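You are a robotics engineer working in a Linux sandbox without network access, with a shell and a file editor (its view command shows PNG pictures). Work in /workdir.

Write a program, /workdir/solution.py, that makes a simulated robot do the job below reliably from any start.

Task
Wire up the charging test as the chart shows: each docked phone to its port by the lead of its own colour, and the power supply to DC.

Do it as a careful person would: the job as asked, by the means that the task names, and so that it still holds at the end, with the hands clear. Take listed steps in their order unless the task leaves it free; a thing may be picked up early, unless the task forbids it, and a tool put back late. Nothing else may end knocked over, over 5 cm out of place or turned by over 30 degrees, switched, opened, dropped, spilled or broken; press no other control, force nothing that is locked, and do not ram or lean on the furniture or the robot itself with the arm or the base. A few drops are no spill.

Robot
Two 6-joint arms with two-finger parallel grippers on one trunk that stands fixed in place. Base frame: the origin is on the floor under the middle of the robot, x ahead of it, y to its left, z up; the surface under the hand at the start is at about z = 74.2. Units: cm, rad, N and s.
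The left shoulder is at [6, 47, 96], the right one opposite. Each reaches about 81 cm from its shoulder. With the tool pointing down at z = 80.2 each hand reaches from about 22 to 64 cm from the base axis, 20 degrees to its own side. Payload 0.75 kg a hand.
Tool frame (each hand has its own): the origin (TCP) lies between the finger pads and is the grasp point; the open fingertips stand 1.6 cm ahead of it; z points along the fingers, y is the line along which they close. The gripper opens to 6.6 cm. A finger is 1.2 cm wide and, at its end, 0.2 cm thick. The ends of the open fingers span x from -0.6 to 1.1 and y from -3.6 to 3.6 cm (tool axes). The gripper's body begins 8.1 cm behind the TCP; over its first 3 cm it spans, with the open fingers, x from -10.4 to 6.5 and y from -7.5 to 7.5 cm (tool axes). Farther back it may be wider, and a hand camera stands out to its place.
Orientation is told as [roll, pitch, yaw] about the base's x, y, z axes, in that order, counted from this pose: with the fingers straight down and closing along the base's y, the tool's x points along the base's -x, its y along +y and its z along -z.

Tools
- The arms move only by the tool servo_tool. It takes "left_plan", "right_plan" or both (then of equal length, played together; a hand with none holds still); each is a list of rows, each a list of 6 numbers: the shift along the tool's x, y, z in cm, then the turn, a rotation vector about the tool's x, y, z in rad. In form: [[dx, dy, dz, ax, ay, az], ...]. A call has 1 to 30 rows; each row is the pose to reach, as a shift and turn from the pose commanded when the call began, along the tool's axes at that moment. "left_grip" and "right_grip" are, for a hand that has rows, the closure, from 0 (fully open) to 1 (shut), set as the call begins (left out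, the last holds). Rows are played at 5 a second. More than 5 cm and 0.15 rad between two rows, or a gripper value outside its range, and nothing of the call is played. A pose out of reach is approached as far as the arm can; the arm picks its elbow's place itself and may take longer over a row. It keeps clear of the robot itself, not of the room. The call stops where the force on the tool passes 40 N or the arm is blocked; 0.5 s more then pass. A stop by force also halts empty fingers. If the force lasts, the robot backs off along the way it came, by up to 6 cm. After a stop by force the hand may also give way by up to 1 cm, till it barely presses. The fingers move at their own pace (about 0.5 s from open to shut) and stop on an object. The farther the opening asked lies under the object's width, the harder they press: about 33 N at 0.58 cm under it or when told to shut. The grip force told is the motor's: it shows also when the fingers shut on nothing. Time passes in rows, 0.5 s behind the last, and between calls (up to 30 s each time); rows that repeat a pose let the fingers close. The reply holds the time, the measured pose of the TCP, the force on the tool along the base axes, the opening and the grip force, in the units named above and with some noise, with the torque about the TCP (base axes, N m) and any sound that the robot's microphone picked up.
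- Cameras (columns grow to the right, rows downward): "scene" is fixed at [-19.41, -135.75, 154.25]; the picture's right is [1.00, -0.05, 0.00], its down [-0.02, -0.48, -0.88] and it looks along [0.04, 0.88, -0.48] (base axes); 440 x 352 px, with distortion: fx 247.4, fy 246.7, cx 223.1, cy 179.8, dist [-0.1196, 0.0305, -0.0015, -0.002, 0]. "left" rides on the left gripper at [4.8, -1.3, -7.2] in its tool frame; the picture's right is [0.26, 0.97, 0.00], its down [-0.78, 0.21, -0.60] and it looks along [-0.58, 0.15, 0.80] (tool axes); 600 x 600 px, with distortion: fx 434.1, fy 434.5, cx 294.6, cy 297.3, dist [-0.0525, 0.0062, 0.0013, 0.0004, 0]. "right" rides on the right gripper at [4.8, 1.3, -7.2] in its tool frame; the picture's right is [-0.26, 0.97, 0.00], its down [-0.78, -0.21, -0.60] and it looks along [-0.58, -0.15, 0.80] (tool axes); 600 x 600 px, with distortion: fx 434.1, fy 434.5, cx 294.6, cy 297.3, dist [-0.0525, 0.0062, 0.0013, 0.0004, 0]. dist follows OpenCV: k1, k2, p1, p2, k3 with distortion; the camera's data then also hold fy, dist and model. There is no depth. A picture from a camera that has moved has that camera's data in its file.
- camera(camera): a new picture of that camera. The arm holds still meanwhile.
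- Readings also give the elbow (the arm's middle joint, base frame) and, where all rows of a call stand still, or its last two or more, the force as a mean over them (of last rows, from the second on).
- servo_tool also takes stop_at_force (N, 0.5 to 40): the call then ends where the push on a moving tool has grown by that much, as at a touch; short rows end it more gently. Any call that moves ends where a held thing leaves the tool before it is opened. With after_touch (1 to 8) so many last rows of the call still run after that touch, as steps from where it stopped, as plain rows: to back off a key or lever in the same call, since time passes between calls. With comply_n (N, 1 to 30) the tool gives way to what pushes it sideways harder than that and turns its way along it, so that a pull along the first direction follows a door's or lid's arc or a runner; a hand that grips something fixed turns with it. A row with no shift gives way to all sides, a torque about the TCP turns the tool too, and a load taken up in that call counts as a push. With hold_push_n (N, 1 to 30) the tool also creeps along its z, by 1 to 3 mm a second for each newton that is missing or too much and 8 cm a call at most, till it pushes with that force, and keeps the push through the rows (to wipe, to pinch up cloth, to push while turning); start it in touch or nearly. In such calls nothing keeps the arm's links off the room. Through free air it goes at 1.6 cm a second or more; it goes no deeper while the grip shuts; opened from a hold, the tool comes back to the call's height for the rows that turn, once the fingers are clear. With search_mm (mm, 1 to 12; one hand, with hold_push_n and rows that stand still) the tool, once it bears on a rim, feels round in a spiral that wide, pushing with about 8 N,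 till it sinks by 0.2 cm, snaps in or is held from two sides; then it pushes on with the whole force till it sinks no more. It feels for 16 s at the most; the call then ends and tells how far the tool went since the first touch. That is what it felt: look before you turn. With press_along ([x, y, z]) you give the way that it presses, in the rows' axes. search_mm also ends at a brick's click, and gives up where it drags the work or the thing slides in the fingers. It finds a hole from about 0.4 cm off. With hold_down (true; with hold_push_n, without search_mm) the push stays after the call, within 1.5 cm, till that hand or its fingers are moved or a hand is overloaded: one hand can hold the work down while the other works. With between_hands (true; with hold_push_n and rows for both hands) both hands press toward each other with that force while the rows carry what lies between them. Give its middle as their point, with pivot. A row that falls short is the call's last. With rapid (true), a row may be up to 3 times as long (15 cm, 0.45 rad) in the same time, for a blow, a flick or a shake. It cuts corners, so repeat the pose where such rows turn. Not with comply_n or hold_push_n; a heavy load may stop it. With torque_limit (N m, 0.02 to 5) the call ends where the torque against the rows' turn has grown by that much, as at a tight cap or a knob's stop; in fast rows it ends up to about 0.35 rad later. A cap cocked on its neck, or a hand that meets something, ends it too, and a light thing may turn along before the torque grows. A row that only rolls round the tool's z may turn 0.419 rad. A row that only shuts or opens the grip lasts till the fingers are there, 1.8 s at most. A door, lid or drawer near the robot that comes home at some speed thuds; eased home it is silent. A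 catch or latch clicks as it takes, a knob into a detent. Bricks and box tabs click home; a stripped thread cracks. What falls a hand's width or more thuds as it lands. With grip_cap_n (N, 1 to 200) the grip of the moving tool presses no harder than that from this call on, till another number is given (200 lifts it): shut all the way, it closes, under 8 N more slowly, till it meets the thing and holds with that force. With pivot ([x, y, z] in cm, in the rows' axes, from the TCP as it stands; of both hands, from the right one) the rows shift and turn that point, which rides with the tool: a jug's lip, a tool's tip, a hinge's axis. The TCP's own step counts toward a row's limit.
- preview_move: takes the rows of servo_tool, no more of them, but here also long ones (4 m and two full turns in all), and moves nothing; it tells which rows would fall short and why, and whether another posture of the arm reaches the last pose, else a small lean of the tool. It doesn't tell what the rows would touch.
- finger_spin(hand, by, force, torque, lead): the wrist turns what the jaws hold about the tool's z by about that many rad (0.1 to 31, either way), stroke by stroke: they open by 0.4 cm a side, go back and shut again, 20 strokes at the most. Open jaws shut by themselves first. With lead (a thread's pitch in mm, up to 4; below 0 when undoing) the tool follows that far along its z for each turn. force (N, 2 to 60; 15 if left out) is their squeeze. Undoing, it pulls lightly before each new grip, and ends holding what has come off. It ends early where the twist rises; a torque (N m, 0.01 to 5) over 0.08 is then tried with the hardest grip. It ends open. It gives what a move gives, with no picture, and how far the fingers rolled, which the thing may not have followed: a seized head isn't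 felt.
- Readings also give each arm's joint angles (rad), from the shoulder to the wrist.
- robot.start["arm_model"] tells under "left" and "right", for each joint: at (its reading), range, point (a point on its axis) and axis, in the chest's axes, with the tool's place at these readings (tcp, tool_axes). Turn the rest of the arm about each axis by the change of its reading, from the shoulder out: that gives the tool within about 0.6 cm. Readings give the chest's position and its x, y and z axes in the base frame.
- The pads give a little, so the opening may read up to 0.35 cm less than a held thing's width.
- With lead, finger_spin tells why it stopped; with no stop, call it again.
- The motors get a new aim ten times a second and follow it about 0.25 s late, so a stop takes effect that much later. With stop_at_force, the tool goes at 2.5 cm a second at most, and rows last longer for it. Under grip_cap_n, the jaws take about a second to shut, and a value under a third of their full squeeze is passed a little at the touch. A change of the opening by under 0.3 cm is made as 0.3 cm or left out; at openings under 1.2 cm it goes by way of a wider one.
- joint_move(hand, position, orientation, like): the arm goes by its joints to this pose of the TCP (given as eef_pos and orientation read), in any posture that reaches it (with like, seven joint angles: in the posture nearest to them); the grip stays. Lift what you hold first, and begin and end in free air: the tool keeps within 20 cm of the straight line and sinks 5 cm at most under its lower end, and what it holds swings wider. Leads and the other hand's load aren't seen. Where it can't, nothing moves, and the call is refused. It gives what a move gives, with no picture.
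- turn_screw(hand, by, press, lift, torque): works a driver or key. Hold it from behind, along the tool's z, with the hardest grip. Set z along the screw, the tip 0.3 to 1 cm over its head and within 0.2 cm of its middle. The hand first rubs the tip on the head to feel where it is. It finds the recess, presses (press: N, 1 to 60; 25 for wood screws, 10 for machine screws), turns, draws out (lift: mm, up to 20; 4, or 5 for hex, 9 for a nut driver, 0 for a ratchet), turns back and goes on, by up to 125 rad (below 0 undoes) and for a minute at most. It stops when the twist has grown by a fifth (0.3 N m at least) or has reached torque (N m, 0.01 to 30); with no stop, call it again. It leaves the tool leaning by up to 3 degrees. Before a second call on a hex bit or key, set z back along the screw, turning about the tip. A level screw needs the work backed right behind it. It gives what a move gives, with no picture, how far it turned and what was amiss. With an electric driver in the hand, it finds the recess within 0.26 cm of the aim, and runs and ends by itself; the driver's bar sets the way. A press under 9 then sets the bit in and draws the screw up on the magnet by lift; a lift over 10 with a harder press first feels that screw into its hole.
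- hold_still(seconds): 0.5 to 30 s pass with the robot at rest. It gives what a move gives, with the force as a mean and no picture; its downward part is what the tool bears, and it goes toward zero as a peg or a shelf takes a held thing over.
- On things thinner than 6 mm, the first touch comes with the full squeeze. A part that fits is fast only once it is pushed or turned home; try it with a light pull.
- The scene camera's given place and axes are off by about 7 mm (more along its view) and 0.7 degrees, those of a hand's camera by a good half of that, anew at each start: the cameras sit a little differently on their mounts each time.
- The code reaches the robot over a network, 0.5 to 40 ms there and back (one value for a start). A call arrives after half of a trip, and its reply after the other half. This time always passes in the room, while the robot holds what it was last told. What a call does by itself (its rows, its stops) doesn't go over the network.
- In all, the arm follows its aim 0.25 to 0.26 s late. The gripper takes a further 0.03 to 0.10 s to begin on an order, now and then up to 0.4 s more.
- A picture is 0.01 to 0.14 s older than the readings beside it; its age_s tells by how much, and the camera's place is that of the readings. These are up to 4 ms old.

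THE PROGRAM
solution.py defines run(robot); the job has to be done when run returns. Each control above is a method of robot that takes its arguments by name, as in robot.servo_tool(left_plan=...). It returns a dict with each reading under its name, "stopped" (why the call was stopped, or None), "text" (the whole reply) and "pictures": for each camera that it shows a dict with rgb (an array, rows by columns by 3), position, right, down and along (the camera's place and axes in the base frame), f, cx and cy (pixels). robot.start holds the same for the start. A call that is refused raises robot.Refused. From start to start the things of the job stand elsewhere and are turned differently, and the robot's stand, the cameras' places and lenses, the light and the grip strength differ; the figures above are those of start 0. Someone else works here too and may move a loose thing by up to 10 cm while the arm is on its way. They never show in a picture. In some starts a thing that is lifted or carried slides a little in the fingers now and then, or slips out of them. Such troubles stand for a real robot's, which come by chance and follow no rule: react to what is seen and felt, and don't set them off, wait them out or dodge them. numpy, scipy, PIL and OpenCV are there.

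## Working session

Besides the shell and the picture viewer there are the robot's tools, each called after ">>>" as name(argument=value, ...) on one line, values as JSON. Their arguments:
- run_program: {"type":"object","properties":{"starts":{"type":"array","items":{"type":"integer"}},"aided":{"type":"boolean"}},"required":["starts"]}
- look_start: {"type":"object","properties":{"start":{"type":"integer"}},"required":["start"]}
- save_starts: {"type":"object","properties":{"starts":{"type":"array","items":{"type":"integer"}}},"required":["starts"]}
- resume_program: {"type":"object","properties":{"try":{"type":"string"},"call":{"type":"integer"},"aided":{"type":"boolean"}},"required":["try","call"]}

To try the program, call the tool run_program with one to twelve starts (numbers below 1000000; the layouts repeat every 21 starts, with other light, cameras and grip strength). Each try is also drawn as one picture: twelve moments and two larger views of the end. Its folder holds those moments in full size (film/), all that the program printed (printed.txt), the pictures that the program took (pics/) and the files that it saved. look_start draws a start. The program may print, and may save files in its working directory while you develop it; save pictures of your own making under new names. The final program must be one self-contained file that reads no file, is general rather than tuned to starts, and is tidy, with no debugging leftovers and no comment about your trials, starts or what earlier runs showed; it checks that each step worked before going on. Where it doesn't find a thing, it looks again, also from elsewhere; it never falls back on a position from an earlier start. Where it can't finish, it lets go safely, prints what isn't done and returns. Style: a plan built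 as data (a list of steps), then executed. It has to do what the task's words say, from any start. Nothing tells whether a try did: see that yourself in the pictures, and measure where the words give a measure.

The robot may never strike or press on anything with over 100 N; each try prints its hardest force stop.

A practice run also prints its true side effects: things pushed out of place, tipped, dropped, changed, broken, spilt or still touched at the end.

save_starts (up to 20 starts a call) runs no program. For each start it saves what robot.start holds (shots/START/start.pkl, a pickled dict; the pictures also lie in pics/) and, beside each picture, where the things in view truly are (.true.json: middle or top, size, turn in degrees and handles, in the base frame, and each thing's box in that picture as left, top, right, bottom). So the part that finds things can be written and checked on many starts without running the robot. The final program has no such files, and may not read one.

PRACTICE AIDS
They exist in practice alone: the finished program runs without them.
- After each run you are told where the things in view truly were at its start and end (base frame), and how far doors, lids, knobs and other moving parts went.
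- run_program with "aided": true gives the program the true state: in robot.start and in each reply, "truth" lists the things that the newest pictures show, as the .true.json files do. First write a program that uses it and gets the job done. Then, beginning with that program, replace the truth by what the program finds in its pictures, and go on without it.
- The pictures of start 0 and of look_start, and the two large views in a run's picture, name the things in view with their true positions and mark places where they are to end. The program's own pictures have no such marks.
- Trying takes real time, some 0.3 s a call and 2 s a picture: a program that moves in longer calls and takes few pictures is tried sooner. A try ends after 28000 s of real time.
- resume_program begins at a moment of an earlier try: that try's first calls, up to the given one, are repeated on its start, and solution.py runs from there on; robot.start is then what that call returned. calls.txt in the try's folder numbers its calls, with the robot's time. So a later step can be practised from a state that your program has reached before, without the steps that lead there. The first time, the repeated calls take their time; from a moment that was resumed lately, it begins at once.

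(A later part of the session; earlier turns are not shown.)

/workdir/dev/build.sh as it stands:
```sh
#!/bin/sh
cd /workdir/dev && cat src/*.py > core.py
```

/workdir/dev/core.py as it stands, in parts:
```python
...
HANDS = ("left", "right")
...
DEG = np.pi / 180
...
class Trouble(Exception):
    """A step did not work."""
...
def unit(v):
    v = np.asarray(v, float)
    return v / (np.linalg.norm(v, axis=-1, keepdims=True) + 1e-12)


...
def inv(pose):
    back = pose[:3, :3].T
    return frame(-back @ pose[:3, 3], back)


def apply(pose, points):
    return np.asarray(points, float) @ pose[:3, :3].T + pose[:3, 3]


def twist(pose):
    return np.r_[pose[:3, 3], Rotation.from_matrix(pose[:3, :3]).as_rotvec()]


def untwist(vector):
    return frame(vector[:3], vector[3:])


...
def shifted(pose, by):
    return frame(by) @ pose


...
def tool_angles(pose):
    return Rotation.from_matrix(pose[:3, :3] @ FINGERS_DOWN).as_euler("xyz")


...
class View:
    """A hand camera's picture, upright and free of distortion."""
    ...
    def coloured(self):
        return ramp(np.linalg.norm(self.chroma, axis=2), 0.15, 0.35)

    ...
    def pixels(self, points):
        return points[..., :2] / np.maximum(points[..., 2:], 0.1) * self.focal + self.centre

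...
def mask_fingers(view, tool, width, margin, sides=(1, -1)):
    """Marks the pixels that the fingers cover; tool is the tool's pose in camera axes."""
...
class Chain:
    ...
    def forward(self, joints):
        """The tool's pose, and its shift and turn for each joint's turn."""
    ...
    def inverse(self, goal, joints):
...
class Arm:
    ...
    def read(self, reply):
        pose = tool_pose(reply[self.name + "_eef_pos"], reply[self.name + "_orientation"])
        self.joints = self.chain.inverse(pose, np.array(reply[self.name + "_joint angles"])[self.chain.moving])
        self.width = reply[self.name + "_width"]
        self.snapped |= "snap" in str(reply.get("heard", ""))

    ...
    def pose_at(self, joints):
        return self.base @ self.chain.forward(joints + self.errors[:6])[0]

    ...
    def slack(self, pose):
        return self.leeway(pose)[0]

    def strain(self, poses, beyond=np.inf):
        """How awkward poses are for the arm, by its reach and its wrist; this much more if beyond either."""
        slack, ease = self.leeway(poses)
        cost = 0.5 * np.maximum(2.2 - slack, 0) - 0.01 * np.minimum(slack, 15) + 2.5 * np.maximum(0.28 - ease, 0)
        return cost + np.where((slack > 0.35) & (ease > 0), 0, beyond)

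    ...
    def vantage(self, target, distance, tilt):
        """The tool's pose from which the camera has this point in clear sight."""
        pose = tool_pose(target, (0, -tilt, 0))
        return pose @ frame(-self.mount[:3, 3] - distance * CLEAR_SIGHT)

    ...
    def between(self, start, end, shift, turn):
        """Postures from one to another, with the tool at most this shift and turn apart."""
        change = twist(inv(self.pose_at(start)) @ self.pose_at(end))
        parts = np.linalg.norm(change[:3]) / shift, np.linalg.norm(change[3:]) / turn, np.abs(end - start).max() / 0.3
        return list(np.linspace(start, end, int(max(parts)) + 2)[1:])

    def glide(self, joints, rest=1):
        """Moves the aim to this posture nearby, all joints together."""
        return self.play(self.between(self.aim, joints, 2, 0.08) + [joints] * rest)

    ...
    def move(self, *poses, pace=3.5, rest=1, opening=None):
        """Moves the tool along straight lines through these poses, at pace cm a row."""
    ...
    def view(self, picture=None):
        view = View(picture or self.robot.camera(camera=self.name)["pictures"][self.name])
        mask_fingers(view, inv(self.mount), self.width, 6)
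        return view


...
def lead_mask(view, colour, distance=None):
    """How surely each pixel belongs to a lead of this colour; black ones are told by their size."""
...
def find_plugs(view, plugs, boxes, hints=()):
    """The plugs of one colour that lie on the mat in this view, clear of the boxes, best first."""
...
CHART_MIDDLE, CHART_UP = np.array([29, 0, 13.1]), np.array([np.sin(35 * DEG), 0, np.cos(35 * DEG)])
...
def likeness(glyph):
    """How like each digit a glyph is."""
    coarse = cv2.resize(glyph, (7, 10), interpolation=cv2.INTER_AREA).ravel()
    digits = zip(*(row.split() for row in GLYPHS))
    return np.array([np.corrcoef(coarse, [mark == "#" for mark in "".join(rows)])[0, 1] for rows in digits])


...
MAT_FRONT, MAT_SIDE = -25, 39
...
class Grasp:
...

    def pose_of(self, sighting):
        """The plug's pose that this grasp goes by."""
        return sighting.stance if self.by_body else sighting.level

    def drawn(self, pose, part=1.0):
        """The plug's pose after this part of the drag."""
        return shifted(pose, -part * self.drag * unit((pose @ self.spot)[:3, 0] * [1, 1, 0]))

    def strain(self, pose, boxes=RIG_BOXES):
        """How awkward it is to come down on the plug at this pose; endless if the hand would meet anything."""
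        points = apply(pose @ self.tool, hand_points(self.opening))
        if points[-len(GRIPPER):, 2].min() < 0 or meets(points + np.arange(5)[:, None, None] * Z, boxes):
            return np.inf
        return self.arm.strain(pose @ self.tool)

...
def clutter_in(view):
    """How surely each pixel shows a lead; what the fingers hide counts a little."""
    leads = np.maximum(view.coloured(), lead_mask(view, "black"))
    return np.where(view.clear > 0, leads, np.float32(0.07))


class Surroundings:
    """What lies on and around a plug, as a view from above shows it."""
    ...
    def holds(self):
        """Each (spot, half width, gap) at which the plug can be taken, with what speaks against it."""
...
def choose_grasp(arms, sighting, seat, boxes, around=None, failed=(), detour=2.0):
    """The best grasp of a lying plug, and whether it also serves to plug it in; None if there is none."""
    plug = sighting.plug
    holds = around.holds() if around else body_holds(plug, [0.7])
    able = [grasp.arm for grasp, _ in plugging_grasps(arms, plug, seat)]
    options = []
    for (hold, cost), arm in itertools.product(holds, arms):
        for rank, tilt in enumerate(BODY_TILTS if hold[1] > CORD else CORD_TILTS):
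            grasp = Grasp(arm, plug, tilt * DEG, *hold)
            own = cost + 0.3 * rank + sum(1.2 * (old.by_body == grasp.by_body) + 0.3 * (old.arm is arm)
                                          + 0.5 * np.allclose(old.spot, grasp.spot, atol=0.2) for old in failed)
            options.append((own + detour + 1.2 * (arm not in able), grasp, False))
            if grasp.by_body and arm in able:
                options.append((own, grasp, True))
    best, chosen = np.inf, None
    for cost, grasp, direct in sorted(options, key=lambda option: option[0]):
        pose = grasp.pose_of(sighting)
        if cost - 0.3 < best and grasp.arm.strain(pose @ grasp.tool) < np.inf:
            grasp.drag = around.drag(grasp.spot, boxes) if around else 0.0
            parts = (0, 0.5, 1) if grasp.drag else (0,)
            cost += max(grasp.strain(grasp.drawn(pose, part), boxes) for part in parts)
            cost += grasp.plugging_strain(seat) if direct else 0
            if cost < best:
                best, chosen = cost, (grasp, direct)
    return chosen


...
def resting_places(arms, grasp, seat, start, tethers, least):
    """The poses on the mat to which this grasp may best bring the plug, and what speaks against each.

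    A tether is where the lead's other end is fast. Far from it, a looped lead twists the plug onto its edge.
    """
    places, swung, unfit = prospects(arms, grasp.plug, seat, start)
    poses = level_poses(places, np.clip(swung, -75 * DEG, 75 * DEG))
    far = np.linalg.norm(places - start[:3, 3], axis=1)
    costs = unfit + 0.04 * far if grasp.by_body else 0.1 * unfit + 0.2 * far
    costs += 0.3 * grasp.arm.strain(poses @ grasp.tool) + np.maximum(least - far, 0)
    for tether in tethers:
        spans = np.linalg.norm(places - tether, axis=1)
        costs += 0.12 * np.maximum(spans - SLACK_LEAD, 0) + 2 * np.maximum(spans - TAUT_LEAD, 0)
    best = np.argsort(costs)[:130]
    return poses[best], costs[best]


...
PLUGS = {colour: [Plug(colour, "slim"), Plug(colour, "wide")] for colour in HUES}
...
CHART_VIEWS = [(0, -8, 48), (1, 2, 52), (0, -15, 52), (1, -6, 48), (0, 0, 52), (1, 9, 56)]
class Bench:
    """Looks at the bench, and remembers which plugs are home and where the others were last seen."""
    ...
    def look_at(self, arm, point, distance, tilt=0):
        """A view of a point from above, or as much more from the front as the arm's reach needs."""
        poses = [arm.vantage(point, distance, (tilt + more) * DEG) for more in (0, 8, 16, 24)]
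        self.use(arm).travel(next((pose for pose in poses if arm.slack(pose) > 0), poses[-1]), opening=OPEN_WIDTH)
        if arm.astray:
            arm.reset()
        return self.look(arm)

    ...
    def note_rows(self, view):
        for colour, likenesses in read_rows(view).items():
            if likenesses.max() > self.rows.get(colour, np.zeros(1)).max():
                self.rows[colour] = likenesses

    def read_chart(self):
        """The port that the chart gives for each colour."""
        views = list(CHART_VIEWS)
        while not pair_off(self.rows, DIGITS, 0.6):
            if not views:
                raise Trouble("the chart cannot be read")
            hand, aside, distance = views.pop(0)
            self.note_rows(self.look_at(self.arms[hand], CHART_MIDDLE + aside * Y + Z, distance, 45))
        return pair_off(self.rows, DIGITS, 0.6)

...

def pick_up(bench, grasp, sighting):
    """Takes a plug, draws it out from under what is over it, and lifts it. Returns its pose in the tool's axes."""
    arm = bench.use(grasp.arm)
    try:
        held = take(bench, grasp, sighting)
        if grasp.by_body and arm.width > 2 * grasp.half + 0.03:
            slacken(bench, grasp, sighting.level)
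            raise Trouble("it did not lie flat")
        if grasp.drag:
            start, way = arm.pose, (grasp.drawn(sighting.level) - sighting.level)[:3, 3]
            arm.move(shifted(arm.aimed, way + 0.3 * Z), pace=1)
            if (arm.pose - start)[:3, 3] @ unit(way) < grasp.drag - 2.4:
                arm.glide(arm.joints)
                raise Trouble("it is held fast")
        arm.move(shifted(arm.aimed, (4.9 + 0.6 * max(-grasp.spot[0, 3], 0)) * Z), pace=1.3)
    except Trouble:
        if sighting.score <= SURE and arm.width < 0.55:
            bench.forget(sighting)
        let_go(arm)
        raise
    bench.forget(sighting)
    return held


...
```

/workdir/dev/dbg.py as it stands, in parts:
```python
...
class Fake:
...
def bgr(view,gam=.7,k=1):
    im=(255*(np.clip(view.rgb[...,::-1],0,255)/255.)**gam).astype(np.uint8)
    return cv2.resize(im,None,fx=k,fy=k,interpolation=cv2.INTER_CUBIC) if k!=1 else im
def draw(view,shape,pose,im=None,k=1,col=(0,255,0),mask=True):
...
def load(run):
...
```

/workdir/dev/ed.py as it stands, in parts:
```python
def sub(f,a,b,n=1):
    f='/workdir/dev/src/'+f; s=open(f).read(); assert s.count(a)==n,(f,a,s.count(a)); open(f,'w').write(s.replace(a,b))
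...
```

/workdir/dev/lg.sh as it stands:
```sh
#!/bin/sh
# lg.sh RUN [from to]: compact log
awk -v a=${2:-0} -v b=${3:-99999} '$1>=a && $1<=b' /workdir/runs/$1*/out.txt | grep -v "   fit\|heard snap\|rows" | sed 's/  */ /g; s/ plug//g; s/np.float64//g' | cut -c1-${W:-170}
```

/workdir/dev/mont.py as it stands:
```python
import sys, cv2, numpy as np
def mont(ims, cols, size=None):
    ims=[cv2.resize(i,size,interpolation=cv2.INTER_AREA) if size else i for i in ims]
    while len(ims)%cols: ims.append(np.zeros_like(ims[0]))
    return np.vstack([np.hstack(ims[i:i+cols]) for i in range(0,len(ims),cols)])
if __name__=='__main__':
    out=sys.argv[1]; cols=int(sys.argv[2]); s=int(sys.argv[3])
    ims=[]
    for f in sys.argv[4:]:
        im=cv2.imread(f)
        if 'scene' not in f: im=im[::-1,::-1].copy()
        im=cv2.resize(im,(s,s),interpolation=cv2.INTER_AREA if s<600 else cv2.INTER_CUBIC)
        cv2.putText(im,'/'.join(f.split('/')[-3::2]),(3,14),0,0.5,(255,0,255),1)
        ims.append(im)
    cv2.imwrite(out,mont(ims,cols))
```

```bash
cd /workdir/dev && W=220 sh lg.sh 029_start6 15 30; python3 - <<'E'
import pickle,numpy as np
np.set_printoptions(precision=2,suppress=True,linewidth=200)
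log=pickle.load(open('/workdir/runs/029_start6/log.pkl','rb'))
for i in range(17,26):
    n,k,o=log[i]
    print(i,n,[ (a,len(b) if isinstance(b,list) else b) for a,b in k.items()],o.get('left_eef_pos'),o.get('left_orientation'),o.get('left_ft_force'),o.get('left_joint angles'),o.get('left_elbow'),o.get('stopped'))
E
W=200 sh lg.sh 029_start7 305 335; W=200 sh lg.sh 029_start7 366 390
```

```text
 21 PLAN {'red': 23.5, 'yellow': -14.5, 'green': 14.5, 'blue': -23.5} {'yellow': '1', 'green': '4', 'blue': '3', 'red': '2'} ['blue slim', 'yellow wide', 'red slim', 'blue wide', 'red wide', 'green wide', 'yellow slim', 
 21 == STEP blue slim into the blue phone
 22 STOP stopped in row 4 (left hand): the force on the tool passed its limit at 47 N (the readings are from 
 22 !! blue slim into the blue phone: the left arm was stopped on its way
 25 seen blue wide -16.2 -11.8 -10 (0.97) blue slim -14.5 -2.7 -10 (0.78)
 27 pick right tilt 10 spot [-2.29 -0.05] gap 0.45 drag 0.0 [-14.47 -2.68 0.45 -2.89 0.62 -10.17]
17 servo_tool [('right_plan', 15)] [30.16, 40.99, 99.7] [-0.074, -0.012, 0.016] [3.6, -0.8, 0.3] [0.187, -0.36, 0.0, 2.15, 0.072, 1.325, 0.185] [1.1, 47.88, 126.2] None
18 camera [('camera', 'right')] None None None None None None
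19 servo_tool [('right_plan', 10), ('right_grip', 0.0)] [30.16, 40.99, 99.7] [-0.074, -0.012, 0.016] [3.8, -0.6, 0.4] [0.187, -0.36, 0.0, 2.15, 0.072, 1.325, 0.185] [1.1, 47.88, 126.2] None
20 servo_tool [('left_plan', 20), ('left_grip', 0.0)] [43.18, -11.9, 93.36] [-0.056, -1.148, -0.045] [-1.8, 9.7, 2.1] [1.248, 1.192, 0.0, 0.38, -1.112, 1.18, 1.41] [15.5, 18.5, 101.61] None
21 camera [('camera', 'left')] None None None None None None
22 servo_tool [('left_plan', 15), ('left_grip', 0.0)] [41.38, -6.96, 81.75] [0.255, -0.981, -0.296] [-1.9, 4.1, 1.0] [1.241, 1.107, 0.0, 0.86, -1.114, 1.098, 1.592] [15.6, 19.1, 104.1] stopped in row 4 (left hand): the force on the tool passed its limit at 47 N (the readings are from after the stop); the commanded pose is now the measured one
23 servo_tool [('left_plan', 15), ('left_grip', 0.0)] [30.16, 41.1, 99.59] [-0.078, -0.016, 0.009] [2.7, -0.6, -0.3] [0.18, -0.36, 0.0, 2.155, 0.077, 1.319, 0.169] [1.11, 47.92, 126.19] None
24 servo_tool [('right_plan', 11), ('right_grip', 0.0)] [30.16, 41.1, 99.59] [-0.078, -0.016, 0.009] [2.8, -0.9, -0.3] [0.18, -0.36, 0.0, 2.155, 0.077, 1.319, 0.169] [1.11, 47.92, 126.19] None
25 camera [('camera', 'right')] None None None None None None
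 306 push True 4:0.17,-0.01,-0.03 8:0.32,0.02,0.02 12:0.37,0.05,-0.09 15:0.73,0.08,0.10 15:0.70,0.01,0.09
 310 seat green slim [ 0.04 -0.03 0. ] 0.75
 312 SEAT? red slim [-0.06 -0.32 0.01] 0.76
 314 SEAT? red slim [-0.11 -0.3 0.1 ] 0.76
 316 SEAT? red slim [-0.05 -0.29 -0.01] 0.76
 316 seat green slim [ 0.04 -0.04 -0. ] 0.75
 316 SEAT? yellow wide [-0.5 0. 0. ] 0.0
 318 seat yellow wide [-0.11 0. 0.03] 0.75
 318 SEAT? red wide [-0.11 -0.15 0. ] 0.75
 318 SEAT? blue wide [-0.18 0.03 0.02] 0.74
 318 SEAT? green wide [-0.5 0. 0. ] 0.0
 320 seat green wide [-0.12 0.09 0.03] 0.73
 320 SEAT? yellow slim [-0.5 0. 0. ] 0.0
 323 seat yellow slim [-0.02 0.12 0.01] 0.72
 323 seat blue slim [0.06 0. 0. ] 0.76
 323 == STEP red slim into the red phone
 323 pick left tilt 30 spot [0.6 0. ] gap 0.7 drag 3.0 [-1.35 23.21 3.39 -0.04 -1.54 9.23]
 332 heard pop
 333 gripped 1.17 [0.07 0. 0.24 2.3 0.43 0.08]
 367 seat yellow slim [-0.02 0.14 0.01] 0.72
 367 seat blue slim [0.05 0.01 0. ] 0.76
 367 == STEP black round into port DC
 369 seen black round -4.4 -14.5 -18 (0.72) black round -7.4 -23.1 -20 (0.42)
 371 pick right tilt 10 spot [-2.41 -0.02] gap 0.45 drag 7.3 [ -4.43 -14.51 0.48 0.4 0.54 -18.45]
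 380 !! black round into port DC: it is held fast
 382 seen black round -8.2 -14.7 -24 (0.63) black round -7.4 -23.1 -20 (0.45)
 382 pick left tilt 30 spot [0.6 0. ] gap 0.7 drag 0.0 [ -8.24 -14.73 0.5 -3.2 -1.15 -24.49]
```

```bash
cd /workdir/dev && cat dbg.py | head -40; python3 - <<'E'
from dbg import *
import core as C
log=pickle.load(open('/workdir/runs/029_start6/log.pkl','rb'))
st={**log[0][2],'pictures':{h:{**log[0][2]['pictures'][h],'rgb':np.full((600,600,3),90,np.uint8)} for h in HANDS}}
b=C.Bench(Fake(st)); a=b.arms[0]; aim=a.chain.forward(a.joints)[0]; print(a.chain.limits)
for i,(name,k,o) in enumerate(log[:23]):
    if 'left_plan' in k:
        q=a.joints
        if i>=20:
            for r in k['left_plan']:
                p=aim@untwist(np.array(r)); q=a.chain.inverse(p,q); print(i,p[:3,3],tool_angles(p),q)
        a.read(o); aim=aim@untwist(np.array(k['left_plan'][-1]))
print(log[22][2]['text'])
E
```

```text
import sys; sys.path.insert(0,'/workdir/dev')
import pickle, json, glob, time
from core import *
from mont import mont
np.set_printoptions(precision=2,suppress=True,linewidth=200)
class Fake:
    class Refused(Exception): pass
    def __init__(s,st): s.start=st
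def bgr(view,gam=.7,k=1):
    im=(255*(np.clip(view.rgb[...,::-1],0,255)/255.)**gam).astype(np.uint8)
    return cv2.resize(im,None,fx=k,fy=k,interpolation=cv2.INTER_CUBIC) if k!=1 else im
def draw(view,shape,pose,im=None,k=1,col=(0,255,0),mask=True):
    if im is None:
        im=bgr(view,k=k)
        if mask: im[cv2.resize(view.clear,None,fx=k,fy=k)<.5,0]+=30
    P,n,_=shape.outline(view,pose); uv=view.pixels(P)
    for u,m in zip(uv,n):
        t=np.array([-m[1],m[0]])*1.5; a=((u-t+.5)*k-.5)*16; b=((u+t+.5)*k-.5)*16
        cv2.line(im,tuple(a.astype(int)),tuple(b.astype(int)),col,1,cv2.LINE_AA,4)
    return im
def label(im,t,y=14): cv2.putText(im,str(t),(3,y),0,.5,(255,0,255),1,cv2.LINE_AA); return im
def picture(run,i,hand,log):
    f=f'{run}/pics/{i:03d}_{hand}.png'
    return {**log[i][2]['pictures'][hand],'rgb':cv2.imread(f)[...,::-1]}
def load(run):
    run='/workdir/runs/'+run; log=pickle.load(open(run+'/log.pkl','rb'))
    files={h:sorted(glob.glob(f'{run}/pics/*_{h}.png'),key=lambda f:int(f.split('/')[-1].split('_')[0])) for h in HANDS}; n={h:0 for h in HANDS}; pics={}
    for i,(name,k,o) in enumerate(log):
        for h in o['pictures']:
            if h in HANDS: pics[i,h]=files[h][n[h]]; n[h]+=1
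    def pic(i,h): return {**log[i][2]['pictures'][h],'rgb':cv2.imread(pics[i,h])[...,::-1]}
    st={**log[0][2],'pictures':{h:pic(0,h) for h in HANDS if (0,h) in pics}}; pic.has=pics
    return log,st,pic
def restore(run):
    log,st,pic=load(run); state,rec=pickle.load(open(f'/workdir/runs/{run}/rec.pkl','rb'))
    arms={h:Arm(Fake(st),h) for h in HANDS}; c=Calibration(list(arms.values())); c.state=state
    for a in arms.values(): a.errors=state[c.columns(a)]
    def view(r):
        a=arms[r['hand']]; a.joints=r['joints']; a.width=r['width']; return a,a.view(pic(r['i'],r['hand']))
    return c,rec,view
[[-3.05  3.05]
 [-1.82  1.22]
 [ 0.03  3.11]
 [-3.05  3.05]
 [-1.83  2.2 ]
 [-3.05  3.05]]
20 [30.72 38.08 99.54] [-0.06 -0.07  0.01] [ 0.32 -0.35  2.15  0.04  1.26  0.32]
20 [31.4  34.91 99.16] [-0.06 -0.13  0.01] [ 0.45 -0.32  2.14 -0.    1.18  0.46]
20 [32.1  31.76 98.77] [-0.06 -0.19  0.01] [ 0.56 -0.28  2.12 -0.06  1.11  0.59]
20 [32.82 28.62 98.36] [-0.06 -0.25  0.01] [ 0.67 -0.22  2.09 -0.13  1.04  0.72]
20 [33.56 25.49 97.95] [-0.05 -0.31  0.01] [ 0.76 -0.15  2.05 -0.21  0.99  0.85]
20 [34.31 22.35 97.53] [-0.05 -0.37  0.  ] [ 0.84 -0.08  2.   -0.3   0.95  0.98]
20 [35.09 19.21 97.1 ] [-0.05 -0.43  0.  ] [ 0.91 -0.    1.94 -0.39  0.93  1.1 ]
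20 [35.88 16.07 96.67] [-0.05 -0.5  -0.  ] [ 0.97  0.08  1.87 -0.48  0.91  1.2 ]
20 [36.69 12.92 96.24] [-0.04 -0.56 -0.01] [ 1.03  0.17  1.79 -0.57  0.91  1.3 ]
20 [37.51  9.75 95.81] [-0.04 -0.62 -0.01] [ 1.07  0.27  1.69 -0.66  0.92  1.38]
20 [38.35  6.58 95.38] [-0.04 -0.69 -0.02] [ 1.11  0.36  1.59 -0.74  0.94  1.45]
20 [39.2   3.38 94.95] [-0.04 -0.75 -0.02] [ 1.14  0.47  1.47 -0.81  0.97  1.5 ]
20 [40.06  0.16 94.53] [-0.03 -0.82 -0.03] [ 1.17  0.58  1.33 -0.88  1.    1.53]
20 [40.94 -3.09 94.11] [-0.03 -0.88 -0.04] [ 1.19  0.7   1.16 -0.93  1.04  1.53]
20 [41.82 -6.37 93.71] [-0.03 -0.95 -0.05] [ 1.21  0.84  0.95 -0.98  1.09  1.51]
20 [42.36 -8.24 93.57] [-0.03 -0.98 -0.06] [ 1.22  0.93  0.79 -0.99  1.12  1.47]
20 [42.73 -9.74 93.33] [-0.03 -1.02 -0.06] [ 1.23  1.02  0.64 -1.    1.15  1.43]
20 [ 43.09 -11.5   92.79] [-0.03 -1.09 -0.07] [ 1.24  1.18  0.39 -1.04  1.19  1.37]
20 [ 43.04 -11.81  92.2 ] [-0.03 -1.15 -0.07] [ 1.25  1.19  0.43 -1.13  1.17  1.44]
20 [ 43.04 -11.81  92.2 ] [-0.03 -1.15 -0.07] [ 1.25  1.19  0.43 -1.13  1.17  1.44]
22 [ 42.67 -10.1   92.56] [-0.03 -1.11 -0.07] [ 1.24  1.04  0.68 -1.13  1.12  1.53]
22 [41.87 -7.36 92.71] [-0.03 -1.06 -0.06] [ 1.23  0.89  0.94 -1.12  1.08  1.62]
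22 [40.74 -3.12 93.28] [-0.03 -0.96 -0.04] [ 1.21  0.71  1.21 -1.06  1.02  1.65]
22 [39.62  1.04 93.88] [-0.03 -0.87 -0.03] [ 1.18  0.55  1.42 -0.98  0.97  1.64]
22 [38.53  5.15 94.49] [-0.03 -0.78 -0.02] [ 1.15  0.41  1.58 -0.89  0.93  1.58]
22 [37.46  9.22 95.1 ] [-0.04 -0.69 -0.02] [ 1.1   0.28  1.72 -0.78  0.9   1.5 ]
22 [36.41 13.26 95.72] [-0.04 -0.6  -0.01] [ 1.04  0.16  1.84 -0.65  0.88  1.38]
22 [35.4  17.28 96.34] [-0.04 -0.52 -0.  ] [ 0.97  0.05  1.94 -0.52  0.88  1.24]
22 [34.41 21.28 96.96] [-0.05 -0.43  0.  ] [ 0.89 -0.06  2.02 -0.38  0.91  1.07]
22 [33.46 25.28 97.57] [-0.05 -0.34  0.01] [ 0.79 -0.16  2.08 -0.25  0.95  0.9 ]
22 [32.53 29.27 98.17] [-0.06 -0.26  0.01] [ 0.66 -0.24  2.12 -0.14  1.03  0.72]
22 [31.64 33.27 98.75] [-0.06 -0.18  0.01] [ 0.52 -0.31  2.15 -0.04  1.12  0.54]
22 [30.79 37.29 99.31] [-0.06 -0.09  0.01] [ 0.36 -0.35  2.16  0.02  1.23  0.36]
22 [29.95 41.35 99.85] [-0.06 -0.01  0.02] [ 0.18 -0.37  2.15  0.06  1.34  0.18]
22 [29.95 41.35 99.85] [-0.06 -0.01  0.02] [ 0.18 -0.37  2.15  0.06  1.34  0.18]
t: 40.8
left_eef_pos: [41.38, -6.96, 81.75]
left_orientation: [0.255, -0.981, -0.296]
left_ft_force: [-1.9, 4.1, 1.0]
left_moment: [-0.06, 0.06, -0.04]
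left_width: 6.6
left_grasp_force: 0.0
left_joint angles: [1.241, 1.107, 0.0, 0.86, -1.114, 1.098, 1.592]
left_elbow: [15.6, 19.1, 104.1]
right_eef_pos: [30.12, -41.62, 99.6]
right_orientation: [0.016, -0.003, -0.012]
right_ft_force: [-0.2, -0.1, 0.5]
right_moment: [-0.05, -0.01, 0.0]
right_width: 6.6
right_grasp_force: 0.0
right_joint angles: [0.208, -0.349, 0.0, 2.145, 0.014, 1.34, 0.218]
right_elbow: [1.4, -48.0, 126.18]
left joints allow a turn about the tool's z of: [4.538, -1.396]
chest position: [-0.01, -0.0, 96.01]
chest axes: [[1.0, 0.0, 0.0], [0.0, 1.0, 0.0], [0.0, 0.0, 1.0]]
stops so far: 1, the hardest at 47 N
stopped in row 4 (left hand): the force on the tool passed its limit at 47 N (the readings are from after the stop); the commanded pose is now the measured one
```

```bash
cd /workdir/dev && python3 show.py 029_start7 4 450 312 369-382
```

```text
[312, 369, 371, 382]
```

View /workdir/dev/z.png

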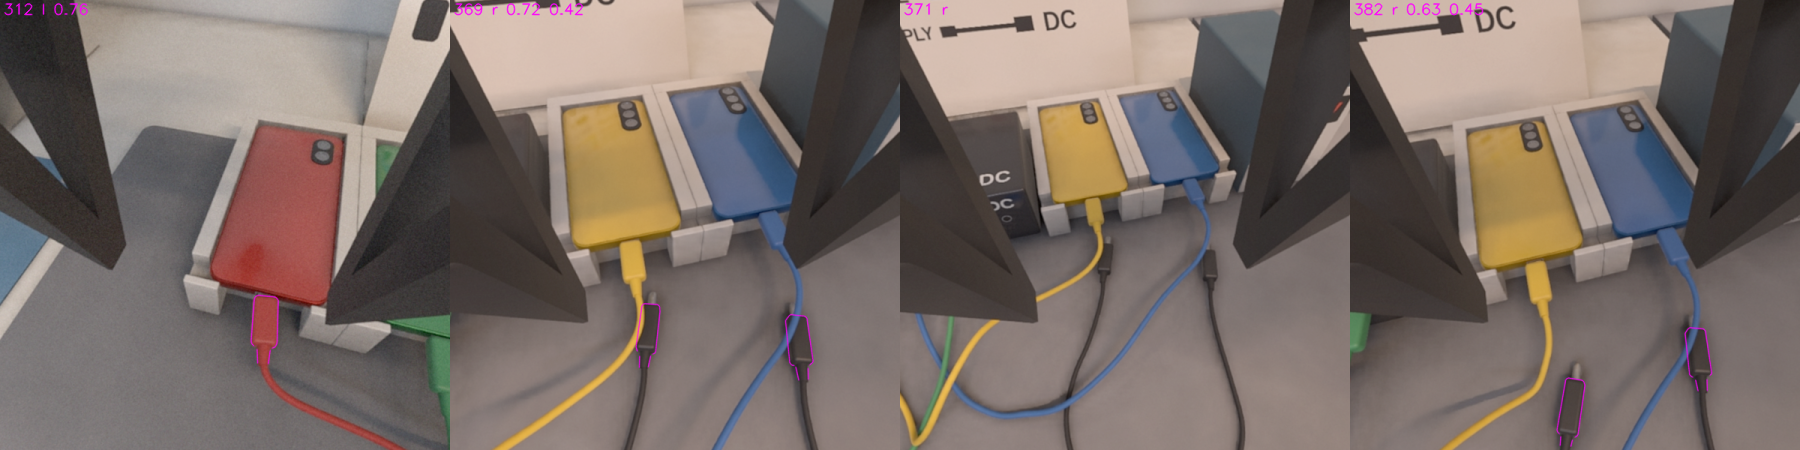

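```bash
cd /workdir/dev && W=200 sh lg.sh 029_start5 246 305 | grep -v seat; python3 show.py 029_start5 4 400 247-296
```

```text
 246 == STEP green wide into port 4
 249 seen green wide -5.6 26.1 -30 (0.95) green slim -1.0 33.9 -30 (0.86)
 251 pick left tilt 10 spot [-2.34 0.07] gap 0.45 drag 7.1 [ -5.6 26.12 0.47 -1.45 0.16 -30.13]
 258 gripped 0.2 [-0.06 -0.07 -0.03 -1.48 0.61 0.27]
 258 lower [-12.39 33.08 1.79] [ 0. -10. -27.79] 0.2
 264 seen green wide -10.1 32.0 -20 (0.99) green slim -1.0 33.8 -25 (0.93)
 266 pick left tilt 10 spot [-2.34 0.07] gap 0.45 drag 0.0 [-10.12 31.99 0.48 -2.34 0.33 -20.21]
 272 gripped 0.16 [-0.02 -0.08 -0. -1.85 0.42 0.12]
 272 lower [-13.09 29.58 1.79] [ 0. -10. -40.53] 0.16
 278 seen green wide -11.0 27.8 -32 (0.98) green slim -1.0 33.7 -25 (0.94)
 280 pick left tilt 10 spot [-2.34 0.07] gap 0.45 drag 0.0 [-11.01 27.84 0.47 -1.44 0.42 -32.35]
 286 gripped 0.11 [ 0.03 -0.3 0.03 -1.22 0.56 -0.3 ]
 286 lower [-15.66 27.02 1.79] [ -0. -10. -54.04] 0.11
 292 seen green wide -13.8 24.8 -47 (0.98) green slim -1.0 33.8 -24 (0.94)
 294 pick left tilt 30 spot [0.6 0. ] gap 0.35 drag 0.0 [-13.8 24.81 0.46 -0.74 0.47 -47.14]
 302 gripped 1.57 [-0.04 -0.05 0.07 -0.19 0.3 -0.3 ]
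 302 lower [-9.08 0.18 1.9 ] [ 0. -30. -67.27] 1.57
[249, 251, 264, 266, 278, 280, 292, 294, 296]
```

View /workdir/dev/z.png

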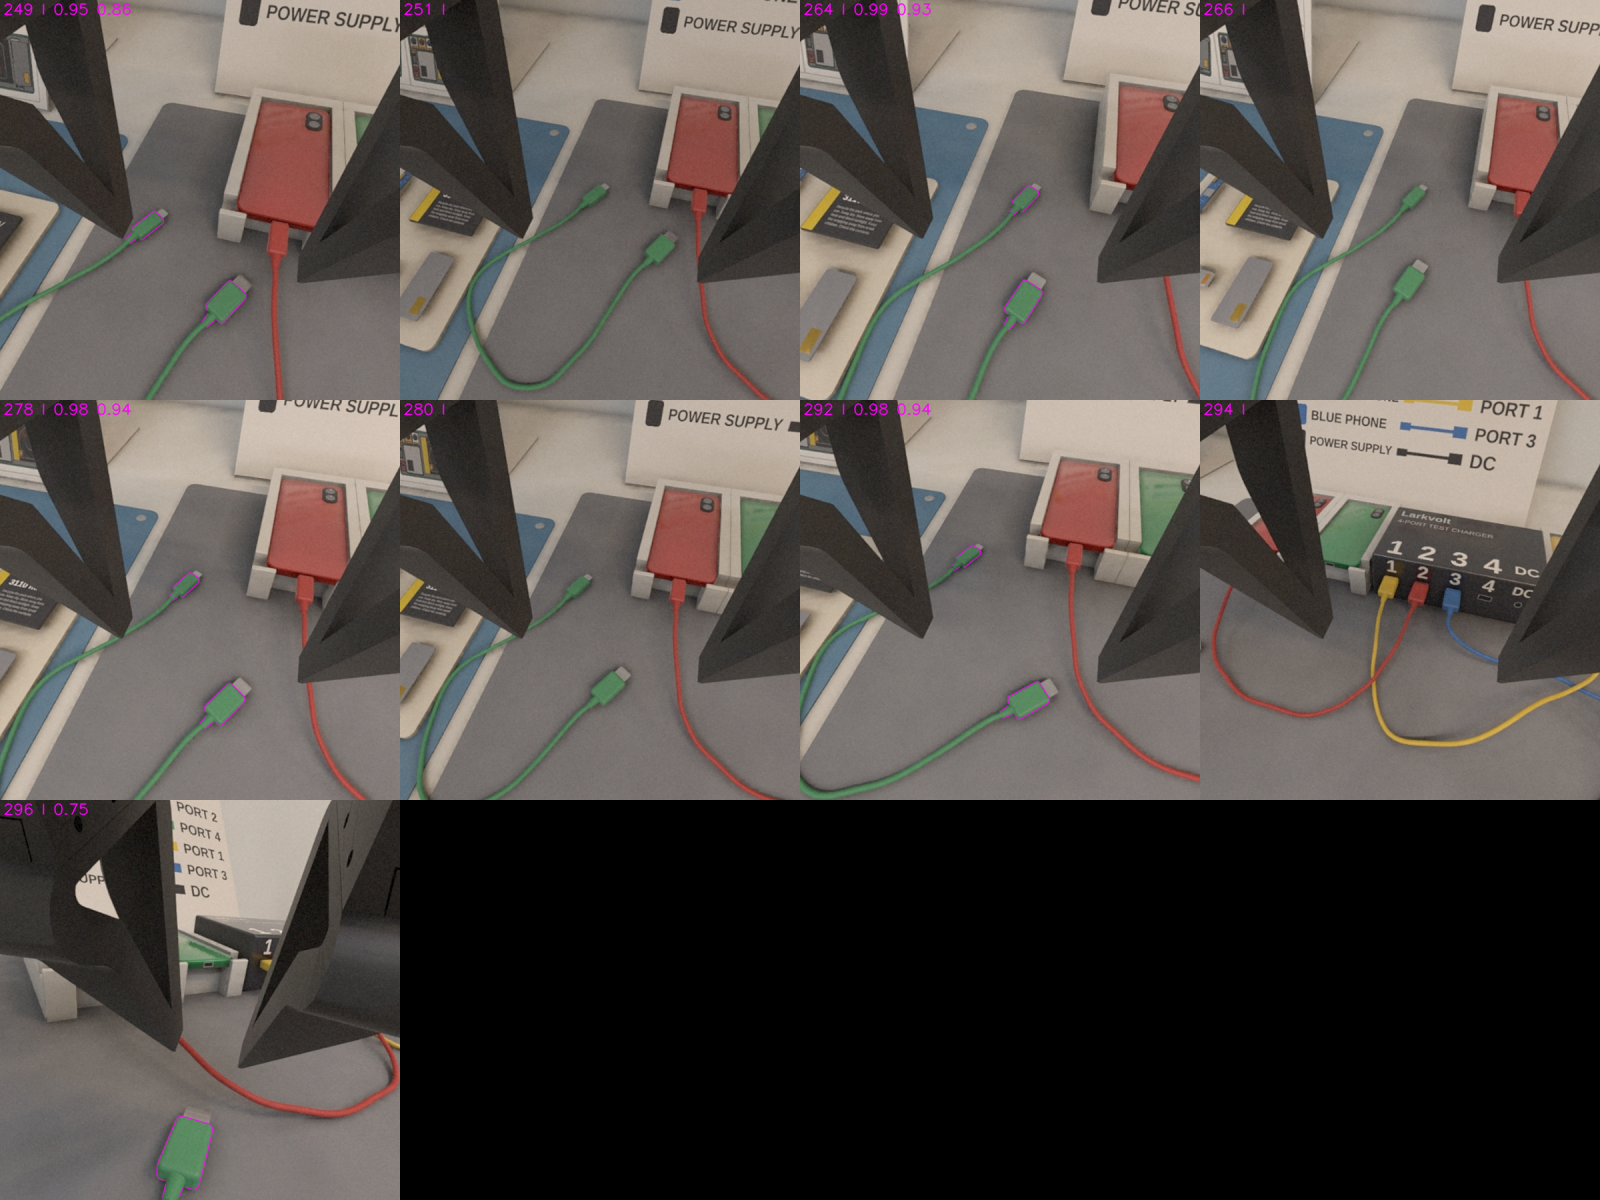

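```bash
cd /workdir/dev && cat show.py | head -30; cat > t24.py <<'E'
"""t24.py RUN colour i...: clutter map and best holds"""
from dbg import *
import core as C
def view_at(run,i,L=None):
    log,st,pic=L or load(run); r=[r for r in pickle.load(open(f'/workdir/runs/{run}/rec.pkl','rb')) if r['i']==i][-1]
    v=C.View(pic(i,r['hand'])); v.camera=r['camera']; C.mask_fingers(v,inv(r['mount']),r['width'],6); return v
if __name__=='__main__':
    run,col=sys.argv[1:3]; ims=[]; L=load(run)
    for i in map(int,sys.argv[3:]):
        v=view_at(run,i,L); S=C.find_plugs(v,[p for p in C.PLUGS[col.split('.')[0]] if p.name.startswith(col.split('.')[1])],C.RIG_BOXES)[0]; a=C.Surroundings(v,S)
        print(i,S.place,[(h[0][0,3].round(1),h[2],round(float(c),2)) for h,c in sorted(a.holds(),key=lambda h:h[1])[:6]])
        im=bgr(v); im[...,2]=np.maximum(im[...,2],255*a.clutter); im[...,0]=np.maximum(im[...,0],255*a.clutter)
        u=v.pixels(apply(inv(v.camera),S.place)); ims.append(cv2.resize(cv2.getRectSubPix(im,(240,240),tuple(map(float,u))),None,fx=2,fy=2))
    cv2.imwrite('z.png',np.hstack(ims))
E
python3 t24.py 029_start5 green.w 249 264 278
```

```text
"""show.py RUN cols size i j k...  : hand pictures with fits; 'a-b' for ranges; CROP=x0,y0,x1,y1"""
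from dbg import *
import os
def recs(run):
    log,st,pic=load(run); R=pickle.load(open(f'/workdir/runs/{run}/rec.pkl','rb'))
    R=[r for r in R if (r['i'],r['hand']) in pic.has]
    def view(r):
        v=View(pic(r['i'],r['hand'])); v.camera=r['camera']; mask_fingers(v,inv(r['mount']),r['width'],6); return v
    return log,st,R,view
if __name__=='__main__':
    run=glob.glob('/workdir/runs/'+sys.argv[1]+'*')[0].split('/')[-1]; log,st,R,view=recs(run); cols,size=map(int,sys.argv[2:4]); want=[]
    for a in sys.argv[4:]:
        lo,hi=map(int,(a.split('-')*2)[:2]); want+=[r for r in R if lo<=r['i']<=hi]
    ims=[]
    for r in want:
        v=view(r); im=bgr(v)
        if not os.environ.get('RAW'):
          for c,k,g,p,sup in r['fits']:
            v.clear[:]=1; draw(v,Plug(c,k),p,im,col=(255,0,255))
        if os.environ.get('CROP'): x0,y0,x1,y1=map(int,os.environ['CROP'].split(',')); im=im[y0:y1,x0:x1]
        im=cv2.resize(im,(size,size*im.shape[0]//im.shape[1]),interpolation=cv2.INTER_AREA if size<im.shape[1] else cv2.INTER_CUBIC)
        ims.append(label(im,f"{r['i']} {r['hand'][0]} "+' '.join('%.2f'%f[4] for f in r['fits'])))
    cv2.imwrite('/workdir/dev/z.png',mont(ims,cols)); print([r['i'] for r in want])
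249 [-5.6  26.12  0.47] [(np.float64(0.6), 0.35, 0.7), (np.float64(0.2), 0.35, 0.75), (np.float64(-0.2), 0.7, 0.8), (np.float64(0.2), 0.7, 0.94), (np.float64(0.9), 0.35, 0.96), (np.float64(0.6), 0.7, 1.0)]
264 [-10.12  31.99   0.48] [(np.float64(0.6), 0.35, 0.35), (np.float64(0.2), 0.7, 0.4), (np.float64(0.6), 0.7, 0.68), (np.float64(0.2), 0.35, 0.75), (np.float64(-0.2), 0.7, 0.8), (np.float64(0.9), 0.35, 0.85)]
278 [-11.01  27.84   0.47] [(np.float64(0.6), 0.35, 0.35), (np.float64(0.6), 0.7, 0.41), (np.float64(0.2), 0.35, 0.75), (np.float64(0.2), 0.7, 0.81), (np.float64(0.9), 0.35, 0.92), (np.float64(-0.2), 0.7, 0.95)]
```

View /workdir/dev/z.png

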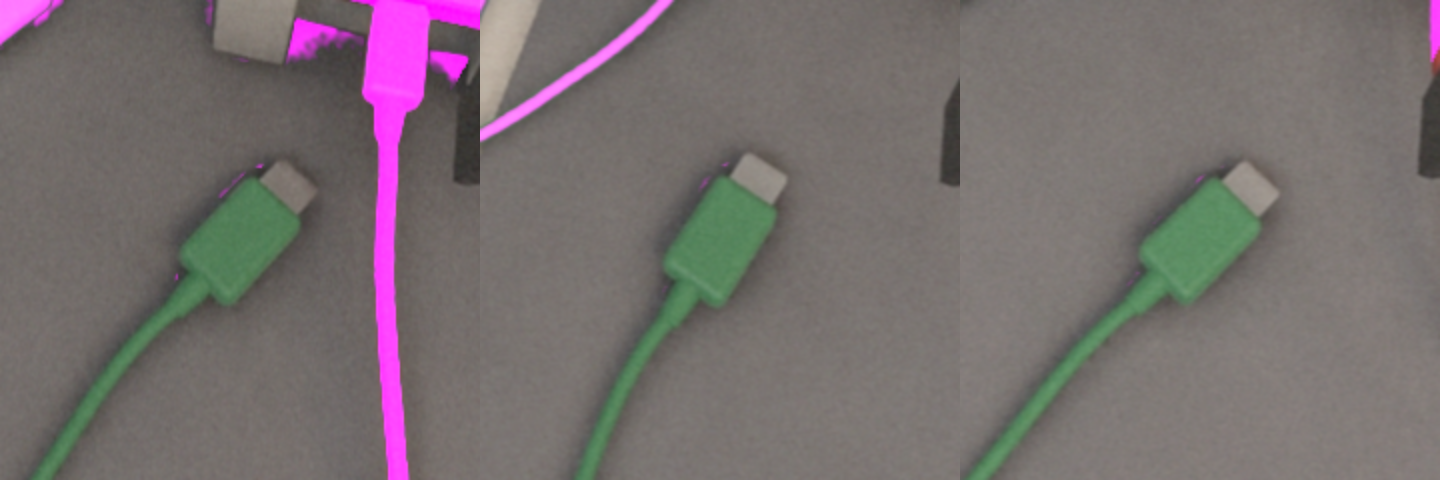

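```bash
cd /workdir/dev && python3 - <<'E'
from ed import *
sub('8_ways.py','''    leads = np.maximum(view.coloured(), lead_mask(view, "black"))
    return np.where(view.clear > 0, leads, np.float32(0.07))''','''    black = cv2.morphologyEx(lead_mask(view, "black"), cv2.MORPH_OPEN, np.ones((3, 3)))
    return np.where(view.clear > 0, np.maximum(view.coloured(), black), np.float32(0.07))''')
sub('8_ways.py','''            own = cost + 0.3 * rank + sum(1.2 * (old.by_body == grasp.by_body) + 0.3 * (old.arm is arm)
                                          + 0.5 * np.allclose(old.spot, grasp.spot, atol=0.2) for old in failed)
            options.append((own + detour + 1.2 * (arm not in able), grasp, False))
            if grasp.by_body and arm in able:
                options.append((own, grasp, True))''','''            own = cost + sum(grasp.likeness(old) for old in failed)
            handing_on = 0 if arm in able else 1.2 if grasp.by_body else 2.0
            options.append((own + 0.12 * rank + detour + handing_on, grasp, False))
            if grasp.by_body and arm in able:
                options.append((own + 0.3 * rank, grasp, True))''')
sub('8_ways.py','''    def pose_of(self, sighting):''','''    def likeness(self, other):
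        same_spot = np.allclose(self.spot, other.spot, atol=0.2)
        return 1.2 * (self.by_body == other.by_body) + 0.3 * (self.arm is other.arm) + 0.5 * same_spot

    def pose_of(self, sighting):''')
sub('8_ways.py','''    costs += 0.3 * grasp.arm.strain(poses @ grasp.tool) + np.maximum(least - far, 0)
''','''    costs += 0.3 * grasp.arm.strain(poses @ grasp.tool) + np.maximum(least - far, 0)
    costs += 0.2 * np.maximum(np.abs(places[:, 1]) + 9 - MAT_SIDE, 0)
''')
sub('4_arm.py','''        """Postures from one to another, with the tool at most this shift and turn apart."""
        change = twist(inv(self.pose_at(start)) @ self.pose_at(end))
        parts = np.linalg.norm(change[:3]) / shift, np.linalg.norm(change[3:]) / turn, np.abs(end - start).max() / 0.3
        return''','''        """Postures from one to another, with the tool at most this shift and turn apart.

        The shoulder of an outstretched arm has little strength to spare, so it turns slowly.
        """
        change = twist(inv(self.pose_at(start)) @ self.pose_at(end))
        rates = 0.15, np.interp(start[1], [0.5, 1.0], [0.12, 0.04]), 0.15, 0.3, 0.3, 0.3
        parts = np.linalg.norm(change[:3]) / shift, np.linalg.norm(change[3:]) / turn, *np.abs(end - start) / rates
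        return''')
sub('9_job.py','''        views = list(CHART_VIEWS)
''','''        views = [(self.arms[hand], CHART_MIDDLE + aside * Y + Z, distance) for hand, aside, distance in CHART_VIEWS]
        views.sort(key=lambda view: -min(view[0].slack(view[0].vantage(*view[1:], 45 * DEG)), 2))
''')
sub('9_job.py','''            hand, aside, distance = views.pop(0)
            self.note_rows(self.look_at(self.arms[hand], CHART_MIDDLE + aside * Y + Z, distance, 45))''','''            self.note_rows(self.look_at(*views.pop(0), 45))''')
sub('9_job.py','''        if grasp.drag:
            start, way = arm.pose, (grasp.drawn(sighting.level) - sighting.level)[:3, 3]
            arm.move(shifted(arm.aimed, way + 0.3 * Z), pace=1)
            if (arm.pose - start)[:3, 3] @ unit(way) < grasp.drag - 2.4:
                arm.glide(arm.joints)
                raise Trouble("it is held fast")
''','''        if grasp.drag:
            draw(arm, (grasp.drawn(sighting.level) - sighting.level)[:3, 3] + 0.3 * Z)
''')
sub('9_job.py','''def pick_up(bench''','''def draw(arm, way):
    """Pulls what the hand holds this far, bit by bit, and eases off if it does not follow."""
    start, aimed = arm.pose, arm.aimed
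    for part in np.linspace(0, 1, int(np.linalg.norm(way) / 1.8) + 2)[1:]:
        arm.move(shifted(aimed, part * way), pace=1, rest=0)
        if (shifted(start, part * way) - arm.pose)[:3, 3] @ unit(way) > 2.4:
            arm.glide(arm.joints)
            raise Trouble("it is held fast")


def pick_up(bench''')
E
sh build.sh && python3 -c "import core"; grep -n "^def draw" core.py dbg.py; cat t16.py | head -20
```

```text
core.py:1711:def draw(arm, way):
dbg.py:12:def draw(view,shape,pose,im=None,k=1,col=(0,255,0),mask=True):
from dbg import *
import core as C
L=pickle.load(open('layouts.pkl','rb'))
ph=dict(red=23.5,green=14.5,yellow=-14.5,blue=-23.5); ch=dict(red='2',green='4',yellow='1',blue='3')
for s,(state,P) in L.items():
    st=pickle.load(open(f'/workdir/shots/{s}/start.pkl','rb')); b=Bench(Fake(st)); b.calibration.state[:4]=state
    for a in b.arms: a.base=inv(b.calibration.rig)
    for c,k,T in P:
        plug=[p for p in PLUGS[c] if p.name==k][0]; b.sightings.append(Sighting(plug,lying(plug,T[:3,3],heading(T)),1))
    t=time.time(); plan=make_plan(b,ph,ch); t=time.time()-t; out=[]
    for step in plan:
        S=b.recall(step); n=step.plug.colour[0]+step.plug.name[0] if step.stage==1 else step.name[-2:]
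        if S is None: out.append(n+'?'); continue
        r=choose_grasp(b.arms,S,step.seat,b.boxes)
        if r is None: out.append(n+'NONE'); continue
        g,d=r
        if not d:
            try: R,c=resting_places(b.arms,g,step.seat,S.level,[o.socket[:3,3] for o in b.home if o.plug.colour==step.plug.colour]); n+='(%s %.0f c%.1f)'%(g.arm.name[0],np.linalg.norm((R[0]-S.level)[:3,3]),c[0])
            except Trouble as e: n+='(HOPELESS)'
        elif g.tilt<.3: n+='/%.0f'%(g.tilt/DEG)
```

```bash
cd /workdir/dev && sed -i 's/^def draw(arm/def pull(arm/; s/            draw(arm, /            pull(arm, /' src/9_job.py && grep -n "pull" src/*.py | cut -c1-110; sed -i 's/^def pull(arm/def tow(arm/; s/            pull(arm, /            tow(arm, /' src/9_job.py; sh build.sh; python3 -c "import core"
```

```text
src/2_pictures.py:167:    pull: np.ndarray
src/5_calibration.py:45:        self.sightings.append((arm, joints, found.pose, soften @ found.info, soften @ 
src/5_calibration.py:50:            normal, pull = self.prior.copy(), self.prior @ (self.expected - self.state
src/5_calibration.py:51:            for arm, joints, seen, info, own_pull in self.sightings:
src/5_calibration.py:56:                pull += weight * gain.T @ (own_pull - info @ error)
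src/5_calibration.py:58:            self.state = self.state + self.cov @ pull
src/9_job.py:369:def pull(arm, way):
src/9_job.py:388:            pull(arm, (grasp.drawn(sighting.level) - sighting.level)[:3, 3] + 0.3 * Z)
```

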